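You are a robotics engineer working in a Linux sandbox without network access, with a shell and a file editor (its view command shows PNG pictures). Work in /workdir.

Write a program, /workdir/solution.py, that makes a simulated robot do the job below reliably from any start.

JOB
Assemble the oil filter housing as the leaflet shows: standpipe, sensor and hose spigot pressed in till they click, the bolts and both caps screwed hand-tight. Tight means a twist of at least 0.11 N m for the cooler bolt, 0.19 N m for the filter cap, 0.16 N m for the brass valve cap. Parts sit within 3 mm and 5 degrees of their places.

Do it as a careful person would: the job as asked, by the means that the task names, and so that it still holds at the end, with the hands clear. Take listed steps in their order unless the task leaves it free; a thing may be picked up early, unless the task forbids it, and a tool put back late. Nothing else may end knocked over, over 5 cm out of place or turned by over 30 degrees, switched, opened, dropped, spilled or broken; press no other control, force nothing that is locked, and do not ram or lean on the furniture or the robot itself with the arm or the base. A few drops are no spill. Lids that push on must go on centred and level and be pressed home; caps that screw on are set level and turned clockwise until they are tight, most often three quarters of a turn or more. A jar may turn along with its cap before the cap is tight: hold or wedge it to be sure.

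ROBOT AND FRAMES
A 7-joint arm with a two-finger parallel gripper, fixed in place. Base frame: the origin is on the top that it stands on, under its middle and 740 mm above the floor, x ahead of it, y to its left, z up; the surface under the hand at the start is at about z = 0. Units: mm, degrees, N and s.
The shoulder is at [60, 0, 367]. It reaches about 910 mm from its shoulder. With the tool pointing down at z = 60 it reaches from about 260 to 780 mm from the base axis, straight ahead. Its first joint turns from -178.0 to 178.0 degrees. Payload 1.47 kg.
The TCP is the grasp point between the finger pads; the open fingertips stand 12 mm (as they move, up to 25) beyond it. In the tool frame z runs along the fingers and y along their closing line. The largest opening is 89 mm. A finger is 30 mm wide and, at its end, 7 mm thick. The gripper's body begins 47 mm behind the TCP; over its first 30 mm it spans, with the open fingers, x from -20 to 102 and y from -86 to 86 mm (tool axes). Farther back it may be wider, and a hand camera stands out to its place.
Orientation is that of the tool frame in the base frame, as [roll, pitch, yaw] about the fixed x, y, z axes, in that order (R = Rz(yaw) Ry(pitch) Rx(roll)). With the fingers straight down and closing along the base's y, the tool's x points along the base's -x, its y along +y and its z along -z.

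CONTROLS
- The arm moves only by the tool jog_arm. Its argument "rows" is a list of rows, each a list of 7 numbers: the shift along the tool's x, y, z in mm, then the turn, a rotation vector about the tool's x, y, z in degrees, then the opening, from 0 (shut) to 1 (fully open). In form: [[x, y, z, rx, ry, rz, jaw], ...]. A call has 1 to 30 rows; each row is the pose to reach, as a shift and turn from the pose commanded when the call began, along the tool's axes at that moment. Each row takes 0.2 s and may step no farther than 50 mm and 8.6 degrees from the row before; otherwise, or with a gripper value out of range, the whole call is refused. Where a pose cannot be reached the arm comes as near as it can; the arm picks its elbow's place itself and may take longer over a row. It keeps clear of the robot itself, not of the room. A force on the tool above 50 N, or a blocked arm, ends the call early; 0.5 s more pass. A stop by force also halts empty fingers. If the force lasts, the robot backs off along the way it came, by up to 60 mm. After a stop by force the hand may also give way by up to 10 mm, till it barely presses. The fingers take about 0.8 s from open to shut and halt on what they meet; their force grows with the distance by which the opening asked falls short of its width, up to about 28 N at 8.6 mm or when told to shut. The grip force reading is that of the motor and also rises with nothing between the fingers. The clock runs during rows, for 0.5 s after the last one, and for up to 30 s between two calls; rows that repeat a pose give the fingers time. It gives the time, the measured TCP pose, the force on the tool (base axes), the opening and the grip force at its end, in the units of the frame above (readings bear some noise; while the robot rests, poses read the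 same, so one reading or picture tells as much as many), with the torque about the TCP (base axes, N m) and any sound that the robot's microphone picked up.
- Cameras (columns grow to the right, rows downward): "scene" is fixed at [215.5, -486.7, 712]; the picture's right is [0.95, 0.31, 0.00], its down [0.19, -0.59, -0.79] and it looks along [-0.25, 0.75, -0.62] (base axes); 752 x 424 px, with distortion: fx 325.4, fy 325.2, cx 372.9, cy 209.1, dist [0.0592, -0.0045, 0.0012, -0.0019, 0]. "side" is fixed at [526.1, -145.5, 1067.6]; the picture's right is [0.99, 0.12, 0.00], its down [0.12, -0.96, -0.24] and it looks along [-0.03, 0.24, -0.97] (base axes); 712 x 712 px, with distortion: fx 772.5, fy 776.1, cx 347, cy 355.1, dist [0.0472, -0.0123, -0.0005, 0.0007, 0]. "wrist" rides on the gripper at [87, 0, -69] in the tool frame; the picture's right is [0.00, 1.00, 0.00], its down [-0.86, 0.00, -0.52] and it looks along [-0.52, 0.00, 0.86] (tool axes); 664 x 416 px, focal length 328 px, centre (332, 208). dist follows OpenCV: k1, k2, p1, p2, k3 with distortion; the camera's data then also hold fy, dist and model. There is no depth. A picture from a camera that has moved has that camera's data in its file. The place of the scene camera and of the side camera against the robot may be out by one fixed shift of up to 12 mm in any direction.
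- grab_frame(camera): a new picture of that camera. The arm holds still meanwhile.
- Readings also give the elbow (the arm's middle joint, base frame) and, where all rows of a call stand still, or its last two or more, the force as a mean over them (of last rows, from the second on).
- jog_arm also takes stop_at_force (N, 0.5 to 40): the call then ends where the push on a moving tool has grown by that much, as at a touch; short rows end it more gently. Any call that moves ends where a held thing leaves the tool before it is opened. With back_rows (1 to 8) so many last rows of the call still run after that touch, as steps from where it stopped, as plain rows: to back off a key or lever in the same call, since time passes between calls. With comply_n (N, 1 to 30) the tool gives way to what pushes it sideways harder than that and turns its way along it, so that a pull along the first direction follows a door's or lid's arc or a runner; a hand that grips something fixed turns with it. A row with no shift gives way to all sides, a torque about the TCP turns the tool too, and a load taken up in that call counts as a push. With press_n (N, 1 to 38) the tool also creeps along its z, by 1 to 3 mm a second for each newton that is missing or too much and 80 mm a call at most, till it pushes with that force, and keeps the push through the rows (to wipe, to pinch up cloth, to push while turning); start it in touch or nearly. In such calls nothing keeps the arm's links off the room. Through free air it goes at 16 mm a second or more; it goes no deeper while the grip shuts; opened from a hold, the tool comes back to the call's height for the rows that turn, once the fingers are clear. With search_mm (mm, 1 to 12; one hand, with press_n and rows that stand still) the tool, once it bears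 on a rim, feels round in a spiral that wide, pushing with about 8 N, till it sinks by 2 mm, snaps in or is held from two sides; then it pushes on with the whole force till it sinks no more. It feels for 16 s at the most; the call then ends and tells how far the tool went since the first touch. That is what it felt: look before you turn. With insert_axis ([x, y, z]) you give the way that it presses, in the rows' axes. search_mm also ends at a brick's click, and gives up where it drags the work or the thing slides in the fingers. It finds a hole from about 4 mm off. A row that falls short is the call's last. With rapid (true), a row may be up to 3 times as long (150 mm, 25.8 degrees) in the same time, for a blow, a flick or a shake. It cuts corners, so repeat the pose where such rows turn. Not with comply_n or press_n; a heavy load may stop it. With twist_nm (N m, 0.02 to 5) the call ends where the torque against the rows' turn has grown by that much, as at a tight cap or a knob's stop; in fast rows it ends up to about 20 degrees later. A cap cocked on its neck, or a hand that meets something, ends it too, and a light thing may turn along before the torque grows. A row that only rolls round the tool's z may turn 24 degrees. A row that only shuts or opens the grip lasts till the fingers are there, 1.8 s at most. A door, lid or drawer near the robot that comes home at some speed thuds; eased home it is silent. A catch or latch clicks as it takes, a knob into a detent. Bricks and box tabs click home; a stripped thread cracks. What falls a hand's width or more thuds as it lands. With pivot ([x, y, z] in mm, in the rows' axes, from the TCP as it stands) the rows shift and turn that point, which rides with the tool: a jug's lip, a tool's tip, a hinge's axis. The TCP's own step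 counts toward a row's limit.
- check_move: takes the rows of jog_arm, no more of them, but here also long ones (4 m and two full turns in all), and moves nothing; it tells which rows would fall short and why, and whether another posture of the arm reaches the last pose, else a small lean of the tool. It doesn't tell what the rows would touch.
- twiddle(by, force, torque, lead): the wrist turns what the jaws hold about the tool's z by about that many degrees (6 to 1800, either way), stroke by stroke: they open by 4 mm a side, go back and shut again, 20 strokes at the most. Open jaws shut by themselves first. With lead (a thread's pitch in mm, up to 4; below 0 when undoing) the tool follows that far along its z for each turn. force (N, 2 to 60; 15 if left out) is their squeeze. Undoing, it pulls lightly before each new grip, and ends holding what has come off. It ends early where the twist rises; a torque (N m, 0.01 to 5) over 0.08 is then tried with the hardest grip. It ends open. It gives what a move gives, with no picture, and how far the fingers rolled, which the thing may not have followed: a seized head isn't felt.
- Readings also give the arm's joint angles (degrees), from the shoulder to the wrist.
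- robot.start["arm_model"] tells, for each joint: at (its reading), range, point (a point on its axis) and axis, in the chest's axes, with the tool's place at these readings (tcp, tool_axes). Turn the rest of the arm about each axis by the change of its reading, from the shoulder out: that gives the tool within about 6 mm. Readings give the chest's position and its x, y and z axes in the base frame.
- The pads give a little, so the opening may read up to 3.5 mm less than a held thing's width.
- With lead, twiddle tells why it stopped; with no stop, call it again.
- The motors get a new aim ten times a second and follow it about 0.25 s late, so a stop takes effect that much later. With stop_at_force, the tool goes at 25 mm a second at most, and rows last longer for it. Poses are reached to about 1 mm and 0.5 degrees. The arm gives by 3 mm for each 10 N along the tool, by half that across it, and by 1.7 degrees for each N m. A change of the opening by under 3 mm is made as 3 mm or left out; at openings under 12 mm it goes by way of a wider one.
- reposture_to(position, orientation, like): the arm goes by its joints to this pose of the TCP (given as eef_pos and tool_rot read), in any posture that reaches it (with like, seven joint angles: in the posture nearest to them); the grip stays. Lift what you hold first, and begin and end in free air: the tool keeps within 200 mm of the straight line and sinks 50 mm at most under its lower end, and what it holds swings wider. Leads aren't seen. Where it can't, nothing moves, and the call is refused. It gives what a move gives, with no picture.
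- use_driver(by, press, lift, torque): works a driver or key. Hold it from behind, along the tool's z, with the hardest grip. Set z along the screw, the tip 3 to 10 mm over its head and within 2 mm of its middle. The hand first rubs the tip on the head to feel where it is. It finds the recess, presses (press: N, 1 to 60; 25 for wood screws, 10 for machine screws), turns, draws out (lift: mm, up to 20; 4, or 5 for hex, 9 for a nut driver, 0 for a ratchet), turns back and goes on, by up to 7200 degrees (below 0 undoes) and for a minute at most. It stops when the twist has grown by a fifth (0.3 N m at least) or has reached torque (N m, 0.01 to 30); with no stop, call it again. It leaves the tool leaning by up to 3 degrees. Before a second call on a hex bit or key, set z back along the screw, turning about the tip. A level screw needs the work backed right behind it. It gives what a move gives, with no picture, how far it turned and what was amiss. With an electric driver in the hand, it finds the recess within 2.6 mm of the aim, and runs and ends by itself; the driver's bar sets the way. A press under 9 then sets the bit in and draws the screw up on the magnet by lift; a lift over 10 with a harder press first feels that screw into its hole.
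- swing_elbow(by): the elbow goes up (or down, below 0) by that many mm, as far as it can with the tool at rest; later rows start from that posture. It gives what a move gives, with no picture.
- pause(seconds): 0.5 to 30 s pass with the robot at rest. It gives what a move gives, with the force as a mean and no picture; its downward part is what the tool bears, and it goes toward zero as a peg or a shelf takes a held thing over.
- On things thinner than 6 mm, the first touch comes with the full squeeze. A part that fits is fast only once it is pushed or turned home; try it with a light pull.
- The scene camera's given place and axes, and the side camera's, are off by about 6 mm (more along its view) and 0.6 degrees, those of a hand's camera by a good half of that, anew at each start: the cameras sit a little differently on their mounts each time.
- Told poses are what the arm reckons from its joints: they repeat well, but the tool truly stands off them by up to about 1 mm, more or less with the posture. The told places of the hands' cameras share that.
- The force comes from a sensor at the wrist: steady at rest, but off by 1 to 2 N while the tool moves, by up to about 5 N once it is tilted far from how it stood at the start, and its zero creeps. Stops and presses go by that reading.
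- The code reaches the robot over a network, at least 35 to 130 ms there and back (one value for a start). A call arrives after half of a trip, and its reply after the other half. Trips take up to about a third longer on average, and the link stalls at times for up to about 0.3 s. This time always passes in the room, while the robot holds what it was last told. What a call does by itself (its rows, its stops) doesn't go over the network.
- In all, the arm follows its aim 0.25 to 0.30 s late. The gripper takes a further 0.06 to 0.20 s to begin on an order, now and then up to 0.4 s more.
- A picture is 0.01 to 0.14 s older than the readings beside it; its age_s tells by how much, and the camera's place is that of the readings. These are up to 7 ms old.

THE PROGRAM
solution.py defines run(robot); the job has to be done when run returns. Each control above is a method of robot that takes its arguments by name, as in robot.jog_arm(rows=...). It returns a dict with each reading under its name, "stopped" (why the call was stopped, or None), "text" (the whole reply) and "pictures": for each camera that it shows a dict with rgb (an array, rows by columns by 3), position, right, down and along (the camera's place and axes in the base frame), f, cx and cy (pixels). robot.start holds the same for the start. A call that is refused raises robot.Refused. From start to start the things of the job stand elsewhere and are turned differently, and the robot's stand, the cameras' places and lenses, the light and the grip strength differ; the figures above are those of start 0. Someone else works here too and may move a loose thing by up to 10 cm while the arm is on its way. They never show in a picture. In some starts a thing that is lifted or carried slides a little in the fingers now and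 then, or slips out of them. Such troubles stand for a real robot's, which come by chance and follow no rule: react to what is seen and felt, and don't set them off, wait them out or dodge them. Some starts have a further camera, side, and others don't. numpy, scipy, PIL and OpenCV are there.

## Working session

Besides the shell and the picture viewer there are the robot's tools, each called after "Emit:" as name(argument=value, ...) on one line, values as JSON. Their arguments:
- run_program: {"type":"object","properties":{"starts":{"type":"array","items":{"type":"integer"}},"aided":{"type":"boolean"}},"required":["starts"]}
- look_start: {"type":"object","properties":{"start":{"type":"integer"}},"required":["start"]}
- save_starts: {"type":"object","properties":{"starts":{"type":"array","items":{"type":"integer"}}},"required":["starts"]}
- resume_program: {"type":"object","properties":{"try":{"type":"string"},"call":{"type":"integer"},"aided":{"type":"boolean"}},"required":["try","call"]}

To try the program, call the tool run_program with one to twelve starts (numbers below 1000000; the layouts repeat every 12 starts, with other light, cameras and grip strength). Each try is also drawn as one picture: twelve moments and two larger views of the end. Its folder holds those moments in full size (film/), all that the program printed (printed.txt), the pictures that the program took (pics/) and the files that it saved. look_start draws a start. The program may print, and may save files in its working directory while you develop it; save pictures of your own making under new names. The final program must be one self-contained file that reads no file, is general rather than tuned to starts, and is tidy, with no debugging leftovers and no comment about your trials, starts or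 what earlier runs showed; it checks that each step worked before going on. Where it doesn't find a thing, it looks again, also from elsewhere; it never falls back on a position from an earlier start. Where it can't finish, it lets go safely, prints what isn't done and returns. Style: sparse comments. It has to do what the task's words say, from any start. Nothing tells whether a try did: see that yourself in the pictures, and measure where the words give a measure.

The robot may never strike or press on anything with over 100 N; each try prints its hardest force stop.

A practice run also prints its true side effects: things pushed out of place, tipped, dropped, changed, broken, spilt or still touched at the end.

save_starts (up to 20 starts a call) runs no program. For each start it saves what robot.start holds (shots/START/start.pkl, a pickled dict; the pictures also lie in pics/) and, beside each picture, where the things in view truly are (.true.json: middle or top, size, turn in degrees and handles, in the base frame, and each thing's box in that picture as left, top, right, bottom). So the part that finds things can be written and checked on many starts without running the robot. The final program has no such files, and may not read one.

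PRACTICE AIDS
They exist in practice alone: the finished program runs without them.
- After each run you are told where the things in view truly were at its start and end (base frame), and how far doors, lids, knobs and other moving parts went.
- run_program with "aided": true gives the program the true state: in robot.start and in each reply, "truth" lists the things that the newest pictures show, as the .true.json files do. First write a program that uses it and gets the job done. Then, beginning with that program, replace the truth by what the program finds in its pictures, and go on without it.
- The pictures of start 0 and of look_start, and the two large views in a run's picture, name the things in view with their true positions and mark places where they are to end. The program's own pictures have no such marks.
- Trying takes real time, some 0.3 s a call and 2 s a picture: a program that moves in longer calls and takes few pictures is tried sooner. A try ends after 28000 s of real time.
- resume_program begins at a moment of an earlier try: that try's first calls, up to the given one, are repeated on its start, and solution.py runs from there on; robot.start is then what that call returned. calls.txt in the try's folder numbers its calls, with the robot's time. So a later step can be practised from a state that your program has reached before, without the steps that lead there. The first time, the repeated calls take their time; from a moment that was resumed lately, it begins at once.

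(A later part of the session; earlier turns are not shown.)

```bash
cd /workdir && cat src/e_parts.py
```

```text
# ---------------------------------------------------------------- finding the parts

# The map in which a part stands out, up to each height along its axis.
LOOKS = {
    "orange seal": [(14, "orange")], "green seal": [(14, "green")], "spring": [(19, "blue")],
    "piston": [(28, "light?")], "brass cap": [(44, "yellow")], "filter": [(72, "dark")], "filter cap": [(80, "dark?")],
    "bolt": [(30, "dark?")], "spigot": [(48, "dark?")], "standpipe": [(84, "light")],
    "sensor": [(14.3, "yellow"), (23.8, "light?"), (42, "purple")],
}

# Bands seen across a part: height along the axis, radius, map, and the way along the axis in which it falls.
BANDS = {
    "sensor": [(23.8, 9.1, "purple", -1)],
    "spigot": [(5.6, 7.9, "orange", -1), (8.4, 7.9, "orange", 1)],
}

# The spot by which a part is first noticed: map, radius, height along the axis, least contrast.
SIGNS = {
    "cooler": ("light", 30, 40, 0.12), "filter cap": ("dark", 30, 40, 0.08), "filter": ("yellow", 22, 40, 0.05),
    "standpipe": ("light", 11, 42, 0.1), "brass cap": ("yellow", 13, 22, 0.08), "sensor": ("purple", 9, 33, 0.06),
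    "orange seal": ("orange", 10, 10, 0.08), "green seal": ("green", 9, 10, 0.06), "spring": ("blue", 7, 12, 0.06),
    "spigot": ("dark", 10, 26, 0.07), "piston": ("grey", 7, 20, 0.04), "bolt": ("dark", 7, 19, 0.035),
}

# How far the axis points up when a part lies on its side.
LYING = {"bolt": 0, "sensor": -6.8, "spigot": -7, "standpipe": -4.3, "filter cap": -4, "piston": 0, "spring": 0,
         "brass cap": -2, "filter": 0, "orange seal": 0, "green seal": 0}
USUALLY_LYING = ("bolt", "sensor", "spigot", "standpipe", "filter cap")
REVERSIBLE = ("orange seal", "green seal", "spring", "filter")
FAINT = {"light": 0.014, "dark": 0.014, "blue": 0.08, "grey": 0.015}
BORES = {"orange seal": 7.0, "green seal": 5.0, "filter": 10.7}


def look_at(kind, height):
    return next((look for top, look in LOOKS[kind] if height <= top), LOOKS[kind][-1][1])


@functools.lru_cache(maxsize=None)
def round_outline(kind, rise, distance):
    """The outline of a round part for an eye in its x-z plane, that far and that high from its middle."""
    profile = np.array(PROFILES[kind], float)
    size = np.hypot(profile[-1, 0], 2 * profile[:, 1].max())
    eye = heading(0, rise) * distance + UP * profile[-1, 0] / 2
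    spacing, off = np.sqrt(size) / 3.6, eye[0] + 1e-6
    rows = []
    for (s0, r0), (s1, r1) in zip(profile, profile[1:]):
        cosine = (r0 + (r1 - r0) / max(s1 - s0, 1e-6) * (eye[2] - s0)) / off
        count = int((s1 - s0) / spacing)
        for side in (-1, 1) if count and abs(cosine) < 1 else ():
            out = heading(side * np.degrees(np.arccos(cosine)))
            a, b = out * r0 + UP * s0, out * r1 + UP * s1
            rows += [(a + t * (b - a), unit(b - a), out, (s0 + s1) / 2) for t in (np.arange(count) + 0.5) / count]
    for i, (s, r) in enumerate(profile):
        upper = i == len(profile) - 1 or (i > 0 and profile[i + 1, 1] < r)
        if upper or i == 0 or profile[i - 1, 1] < r:
            way = 1 if upper else -1
            rows += [(out * r + UP * s, np.cross(UP, out), out + way * UP, s - way * 0.1)
                     for out in ring(int(2 * np.pi * r / spacing / 1.3))]
    points, tangents, outward, heights = (np.array(a) for a in zip(*rows))
    sight = unit(points - eye)
    normals = unit(np.cross(tangents, sight))
    normals *= np.sign((normals * outward).sum(1))[:, None]
    ray = (points + normals * 0.7)[:, None] + sight[:, None] * np.linspace(-size, size, 121)[:, None] * 0.7
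    inside = np.hypot(ray[..., 0], ray[..., 1]) < np.interp(ray[..., 2], *profile.T, left=-1, right=-1)
    keep = ~inside.any(1) & (np.abs((tangents * sight).sum(1)) < 0.93)
    outline = Outline(points, tangents, normals, [look_at(kind, s) for s in heights]).only(keep)
    for s, r, look, way in BANDS.get(kind, ()):
        out = np.array([heading(a) for a in np.linspace(-50, 50, 9)])
        if abs(eye[2] - s) < off:
            outline += Outline(out * r + UP * s, np.cross(UP, out), way * UP, look)
    if kind == "filter" and abs(eye[2] - 36) > 36 + off / 3:
        outline += circle(UP * (72 if eye[2] > 36 else 0), BORES[kind], "dark?", 16)
    return outline


def cooler_outline(eye):
    holes = [circle((x, y, FLANGE), 4.6, "dark", 12) for x, y, _ in HOLES["bolt"]]
    (a, b), (c, d) = COOLER_PLATE, COOLER_BLOCK
    outline = join(holes + [rectangle((-a, -b), (a, b), FLANGE, "light"), rectangle((-c, -d), (c, d), COOLER_TOP, "light")])
    return outline.only(~hidden(outline.points, eye, Part("cooler", (0, 0, 0), np.eye(3)).solids()[1:]))


def outline_of(kind):
    def outline_for(view, pos, R):
        eye = (view.eye - pos) @ R
        if kind == "cooler":
            return cooler_outline(eye)
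        eye = eye - UP * PROFILES[kind][-1][0] / 2
        o = round_outline(kind, 3 * round(30 - angle(eye, UP) / 3), 1.15 ** round(np.log(norm(eye)) / np.log(1.15)))
        if kind == "piston" and R[2, 2] > 0.9 and abs(pos[2] - RACK_TOP) < 9:
            # Its polished side mirrors the wood; only the shoulder and the stub stand out.
            o = o.only(o.points[:, 2] > 20.5) + circle(UP * 20, 7, "grey")
            o = Outline(o.points, o.tangents, o.outward, "grey").only((o.points[:, 0] > -5.5) | (o.points[:, 2] > 20.5))
        T = about(UP, yaw_of(eye)).T
        return Outline(o.points @ T, o.tangents @ T, o.outward @ T, o.looks)
    return outline_for


def resting(kind, point, height, R, floor):
    """The part on a floor, with the place at that height along its axis over the point."""
    drop = 0.0
    if kind != "cooler":
        drop = min(s * R[2, 2] - r * np.sqrt(max(0.0, 1 - R[2, 2] ** 2)) for s, r in PROFILES[kind])
    pos = point - R[:, 2] * height
    return Part(kind, (pos[0], pos[1], floor - drop), R)


def settled(part):
    """The part as it comes to rest when it is let go on the bench."""
    if part.lying:
        R = frame(heading(yaw_of(part.axis), LYING[part.kind]), UP)
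    else:
        R = swing(part.axis, UP * np.sign(part.axis[2])) @ part.R
    return resting(part.kind, part.middle, part.length / 2, R, 0)


def attitudes(kind, unusual):
    """The ways in which a part may be turned."""
    if kind == "cooler":
        return [turn(UP * yaw) for yaw in range(0, 180, 6)]
    step = 15 if PROFILES[kind][-1][0] < 45 else 10
    lying = [frame(heading(yaw, LYING[kind]), UP) for yaw in range(0, 360, step)]
    if unusual:
        return lying + [np.eye(3)] + [turn(EX * 180)] * (kind not in REVERSIBLE)
    return lying if kind in USUALLY_LYING else [np.eye(3)]


def slopes(view, look, scale):
    """The directions in which a map falls, shortened where it falls little."""
    image = blur(view.map(look), 0.8 * scale) - blur(view.map(look), 3.5 * scale)
    x, y = (cv2.Sobel(image, cv2.CV_32F, *order, scale=-scale / 8) for order in ((1, 0), (0, 1)))
    size = np.sqrt(x * x + y * y + FAINT.get(look, 0.03) ** 2)
    return cv2.merge([x / size, y / size])


def agreement(view, outline, pixels, normals, scale):
    """How well the picture falls along each normal at the pixels, from 0 to 1."""
    out = np.zeros(pixels.shape[:-1], np.float32)
    u, v = np.moveaxis(np.clip(pixels.round().astype(int), 0, view.size - 1), -1, 0)
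    for look in set(outline.looks):
        i = outline.looks == look
        g = slopes(view, look.rstrip("?"), scale)[v[..., i], u[..., i]]
        along = (g * normals[i]).sum(-1)
        value = along * along / (norm(g) + 1e-6)
        out[..., i] = np.where(along > 0, value, value * 0.75 * look.endswith("?"))
    return out


def search(view, part, reach, solids):
    """The part shifted to where its outline best matches the picture, with that match as its score."""
    full = outline_of(part.kind)(view, part.pos, part.R)
    outline = visible(view, full, part.pos, part.R, solids)
    if len(outline) < max(8, 0.4 * len(full)):
        return part
    scale = 1 if part.length < 60 and part.radius < 20 else 2
    step = max(1.3 * scale * norm(part.pos - view.eye) / view.focal[0], reach / 12)
    shifts = level_grid((-reach, -reach), (reach + step / 2, reach + step / 2), step, 0).reshape(-1, 3)
    pixels, normals = outline.seen(view, part.pos, part.R)
    moves = view.project(part.middle + shifts) - view.project(part.middle)
    score = agreement(view, outline, pixels + moves[:, None], normals, scale).sum(1) / (len(outline) * 0.75 + len(full) * 0.25)
    found = part.moved(part.pos + shifts[score.argmax()], part.R)
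    found.score = float(score.max())
    return found


def rating(view, part, solids):
    """How well a picture bears a part out, and the share of its outline that the picture shows."""
    full = outline_of(part.kind)(view, part.pos, part.R)
    outline = visible(view, full, part.pos, part.R, solids)
    if len(outline) < 8:
        return 0.0, 0.0
    pixels, normals = outline.seen(view, part.pos, part.R)
    near = pixels + np.array([-1.0, 0.0, 1.0])[:, None, None] * normals
    agrees = agreement(view, outline, near, normals, 1).max(0)
    score = agrees.mean()
    if part.kind == "bolt":
        # A dark strip matches a bolt's sides too, but not all round, and as well when shifted.
        along = view.project(part.middle + part.axis) - view.project(part.middle)
        shifted = np.mean([agreement(view, outline, near + along * s, normals, 1).max(0).mean() for s in (-14, -9, 9, 14)])
        x, y = unit(along)
        sides = np.maximum(0, normals @ np.array([(x, -x, y, -y), (y, -y, -x, x)])) ** 2
        score = np.prod((agrees @ sides + score / 2) / (sides.sum(0) + 0.5)) ** 0.25 - 0.35 * (shifted - 0.47)
    return float(score), len(outline) / len(full)


def refine(views, part, solids, lift=1.0, pitch=0.1, widths=(4, 2.5, 1.5, 1.2)):
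    """Fit a part's pose to pictures; lift and pitch tell how far its height and slope may be off."""
    middle = part.middle
    level = np.cross(UP, part.axis)
    level = unit(level) if norm(level) > 0.3 else EX
    upright = abs(part.axis[2]) > 0.95

    def pose_of(x):
        R = turn(UP * x[3]) @ turn(level * x[4] + np.cross(UP, level) * x[5]) @ part.R
        return middle + x[:3] - R[:, 2] * part.length / 2, R

    x = fit_outline(views, outline_of(part.kind), pose_of, (4, 4, 0.02 if upright else lift, 8, pitch, pitch if upright else 0.01), widths, solids)
    found = part.moved(*pose_of(x))
    rated = np.array([rating(v, found, solids) for v in views])
    found.score = float(rated[:, 0] @ rated[:, 1] / max(rated[:, 1].sum(), 0.7))
    return found


def tumbled(views, part, solids):
    """The best fit to pictures from several sides, whichever way the part is turned."""
    tried = []
    for rise, yaw in itertools.product(range(0 if part.kind in REVERSIBLE else -66, 67, 22), range(0, 360, 30)):
        guess = part.posed(part.middle, frame(heading(yaw, rise), UP))
        found = [search(view, guess, 8, solids) for view in views]
        across = np.array([np.eye(3) - np.outer(*[unit(p.middle - v.eye)] * 2) for p, v in zip(found, views)])
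        shift = np.linalg.solve(across.sum(0) + 0.01 * np.eye(3), sum(a @ (p.middle - part.middle) for a, p in zip(across, found)))
        tried.append((sum(p.score for p in found), guess.moved(guess.pos + shift, guess.R)))
    best = [refine(views, guess, solids, 3, 15) for _, guess in sorted(tried, key=lambda t: -t[0])[:5]]
    return max(best, key=lambda p: p.score)


def notice(view, kind, world, centre, reach, floors, most):
    """The strongest spots of a part's look within reach of a point, as points on their floors."""
    look, radius, _, least = SIGNS[kind]
    height = {"cooler": 40, "filter": 40, "filter cap": 32}.get(kind, 10)
    solids, found = world.solids(), []
    for floor in floors:
        middle, span = (centre, reach) if floor == 0 else (world.rack.at([81, 78, 0]) if floor == RACK_TOP else world.housing.origin, 170)
        grid = level_grid(middle - span - 40, middle + span + 40, radius / 3, floor + height)
        image, seen = view.flatten(view.map(look), grid)
        image = blur(image, 2.4)
        xx, yy, xy = (cv2.Sobel(image, cv2.CV_32F, *order) * 2.9 for order in ((2, 0), (0, 2), (1, 1)))
        strength = np.sqrt(np.maximum(0, xx * yy - xy * xy)) * np.where(xx < 0, 1.0, 0.6 * (kind == "bolt")) * seen
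        peak = (strength >= cv2.dilate(strength, np.ones((7, 7)))) & (strength > least)
        points, strength = grid[peak], strength[peak]
        keep = (norm((points - centre)[:, :2]) < reach) & (norm(points - view.eye) < 500)
        points, strength = points[keep], strength[keep]
        if not len(points):
            continue
        keep = (clearance(points, 0.0, solids) > min(radius * 0.4, height - 9)) & ~hidden(points + UP * 4, view.eye, solids)
        for point, value in zip(points[keep], strength[keep]):
            under = world.floor(point)
            if abs(under - floor) < 2 or (under, floor) == (LEDGE, 0):
                found.append((value, np.array([point[0], point[1], under])))
    return [point for _, point in sorted(found, key=lambda f: -f[0])[:most]]


def candidates(view, kind, world, centre, reach, unusual=False):
    """The likeliest poses of a kind of part in one picture, best first."""
    _, radius, height, _ = SIGNS[kind]
    solids, out = world.solids(), []
    floors = (0, RACK_TOP, DECK) if unusual else (0, RACK_TOP) if kind in RACK_SEATS else (0,)
    if unusual and world.fitted("cooler"):
        floors += (DECK + FLANGE, DECK + COOLER_TOP)
    for point in notice(view, kind, world, centre, reach, floors, 14 if kind == "bolt" else 5):
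        near = [s for s in solids if s.distance(point + UP * 10) < 130]
        span = {"standpipe": 38, "spigot": 14, "cooler": 50, "filter cap": 26, "filter": 26}.get(kind, 10)
        tried = []
        for R in attitudes(kind, unusual):
            floor = point[2] - 5 * (point[2] == RACK_TOP and kind in ("piston", "spring") and R[2, 2] > 0.9)
            tried.append(search(view, resting(kind, point, height, R, floor), span, ()))
        best = max(tried, key=lambda p: p.score)
        if best.score > 0.3:
            out.append(refine([view], best, near, widths=(3, 2, 1.5)))
    return sorted(out, key=lambda p: -p.score)
```

```bash
cd /workdir && for f in src/*.py; do awk -v f=$f 'length($0)>120 && $0 !~ /#DBG$/ {print f":"NR": "length($0)": "$0}' $f; done; python3 -m pyflakes --version; python3 -m pycodestyle --version; python3 --version; cat /tmp/rand.txt
```

```text
src/a_base.py:99: 122: MIXES = {"light": (1 / 3, 1 / 3, 1 / 3), "dark": (-1 / 3, -1 / 3, -1 / 3), "orange": (1, -1, 0), "green": (-0.5, 1, -0.5),
src/b_world.py:200: 123:         return part.axis[2] > 0.9 and norm((part.pos - self.part.pos)[:2]) < 4 and abs(part.pos[2] - self.part.pos[2]) < 12
src/d_vision.py:189: 125:              (("orange seal", "orange", 10), ("green seal", "green", 9), ("spring", "blue", 7), ("brass cap", "yellow", 14))]
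src/d_vision.py:258: 125:     view = max(views, key=lambda v: len(visible(v, outline, rack.origin, rack.R, solids)) / norm(v.eye - rack.origin) ** 0.3)
src/e_parts.py:81: 124:     outline = join(holes + [rectangle((-a, -b), (a, b), FLANGE, "light"), rectangle((-c, -d), (c, d), COOLER_TOP, "light")])
src/e_parts.py:163: 127:     score = agreement(view, outline, pixels + moves[:, None], normals, scale).sum(1) / (len(outline) * 0.75 + len(full) * 0.25)
src/e_parts.py:182: 123:         shifted = np.mean([agreement(view, outline, near + along * s, normals, 1).max(0).mean() for s in (-14, -9, 9, 14)])
src/e_parts.py:200: 147:     x = fit_outline(views, outline_of(part.kind), pose_of, (4, 4, 0.02 if upright else lift, 8, pitch, pitch if upright else 0.01), widths, solids)
src/e_parts.py:214: 131:         shift = np.linalg.solve(across.sum(0) + 0.01 * np.eye(3), sum(a @ (p.middle - part.middle) for a, p in zip(across, found)))
src/e_parts.py:226: 138:         middle, span = (centre, reach) if floor == 0 else (world.rack.at([81, 78, 0]) if floor == RACK_TOP else world.housing.origin, 170)
src/e_parts.py:238: 124:         keep = (clearance(points, 0.0, solids) > min(radius * 0.4, height - 9)) & ~hidden(points + UP * 4, view.eye, solids)
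src/f_arm.py:89: 126:         stopped = self.call("reposture_to", position=p.tolist(), orientation=orientation.tolist(), like=q.tolist())["stopped"]
src/f_arm.py:163: 121:                     costs.append(abs(slant - slants[0]) / 14 + (scale - 1) * 4 + again + (prefer(axes) if prefer else 0))
src/g_find.py:229: 122:                     leads = self.sift(leads + candidates(view, kind, world, centre, reach, unusual), views, kind, unusual)
src/g_find.py:265: 168:             if not any(map(seat.holds, self.world.loose(kind))) and any(norm(v.eye - part.middle) < 330 and rating(v, part, self.around(part))[1] > 0.3 for v in views):
src/g_find.py:275: 135:             if part.score < 0.5 or any(p.kind == kind and norm(p.middle - part.middle) < 4 and p.axis @ part.axis > 0.9 for p in keep):
src/h_plan.py:35: 126:     heights, step = np.linspace(low, high, int(high - low) + 1), 0.5 if part.kind == "bolt" else 1.5 if high - low < 35 else 3
src/h_plan.py:37: 121:         (s, b) for (s0, r0), (s1, r1) in zip(PROFILES[part.kind], PROFILES[part.kind][1:]) if min(r0, r1) > width / 2 + 1
src/h_plan.py:59: 125:         cost = (2.5 * np.maximum(0, 1 - length / min(18, high - low)) + 4 * np.maximum(0, 1 - (tip - z) / min(12, width / 2))
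src/h_plan.py:66: 134:                 grip = Grip(Part(part.kind, (foot[i, 0], 0, foot[i, 1]), R @ turn(UP * 90 * lengthwise)), width, cost[i] + lengthwise)
src/h_plan.py:82: 121:     yaw = yaw_of(part.axis) + 90 * ends + 180 * rng.integers(2, size=count) if part.lying else rng.uniform(0, 360, count)
src/h_plan.py:189: 126:         room = np.minimum(*(hand_clearance(p, R, hand_balls(gap), solids) for gap in (grip.width, min(OPEN, grip.width + 8))))
src/h_plan.py:201: 127:             way = self.way_in(p[i], R[i], min(OPEN, grip.width + 8), grip.held, solids, max(rise, HEADROOM - lowest), rise + 8)
src/h_plan.py:219: 124:         """The way straight down over a part till the fingertips are at that height, and how far the hand can roll there."""
src/h_plan.py:233: 135:                 options.append((Move(None, R[i], points, found[0][0], gap, found[1] + 3 / room[i] + turning * 300 / max(arc, 1)), arc))
src/h_plan.py:245: 129:         leans = (48, 55, 62, 69, 76, 83, 90, 94, 98) if lying else (0,) if plumb else (0, 12, -12, 24, -24, 35, -35, 45, -45, 58)
src/h_plan.py:265: 130:                 there = arm_cost(("place", key), *self.placings(grip, seat, solids, np.arange(0, 360, 15 if seat.round else 180)))
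src/h_plan.py:267: 123:                 options += [(cost[i], grip, p[i], R[i], openings[i]) for i in np.argsort(cost)[:3] if np.isfinite(cost[i])]
src/h_plan.py:314: 129:         near = [p for p in self.world.parts if not (p.fitted or p is part or p.kind in (*RACK_SEATS, "cooler")) and gap(p) < 330]
src/h_plan.py:365: 124:         top = part.pos + part.axis * (low + high) / 2 + UP * width / 2 if part.lying else part.middle + UP * part.length / 2
src/h_plan.py:378: 138:                 if hand_clearance(line, R[i][None], hand, near).min() > 0.7 and np.isfinite(pose_costs(line[-1:], R[i][None], solids)[0]):
src/h_plan.py:401: 121:                 options.append((2 * rolling + length / 100 + 3 * (gain < 0.3) - gain + self.arm.rng.random() / 2, shift))
src/j_job.py:5: 124: ORDER = (*SEALS, "cooler", "bolt", "sensor", "spigot", "standpipe", "piston", "spring", "brass cap", "filter", "filter cap")
src/j_job.py:11: 126: SLACK = {"orange seal": 9, "green seal": 9, "cooler": 9.5, "bolt": 7, "sensor": 5, "spigot": 5, "standpipe": 4, "piston": 6.5,
src/j_job.py:16: 125: PRESSES = {"sensor": (43, True), "spigot": (43, True), "standpipe": (43, True), "cooler": (10, False), "filter": (12, False)}
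src/j_job.py:67: 130:                 return self.fasten(self.insert(self.take(part, move, seat.round), goal) if move else part, goal if move else seat)
src/j_job.py:91: 125:         moves = [(planner.snatch(p) if p.kind != "cooler" and p.axis[2] > -0.7 and p.misses < 4 else None, p) for p in parts]
src/j_job.py:141: 130:             move.R, move.points = T @ move.R, move.points + (found.middle + T @ (move.points[-1] - part.middle) - move.points[-1])
src/j_job.py:328: 130:             stop = arm.slide(arm.aim[0] + (arm.force - zero) * (0.18, 0.18, 0) - UP * (2.0 if arm.force[2] < 12 else 1.3), rest=2)
src/j_job.py:341: 136:             self.bear_down(most, lambda: arm.p[2] < home - 2 or (arm.clicked if clicks else arm.p[2] < home + 0.6 and arm.force[2] > 6))
Python 3.13.15
python3.13: No module named pyflakes
python3.13: No module named pycodestyle
```

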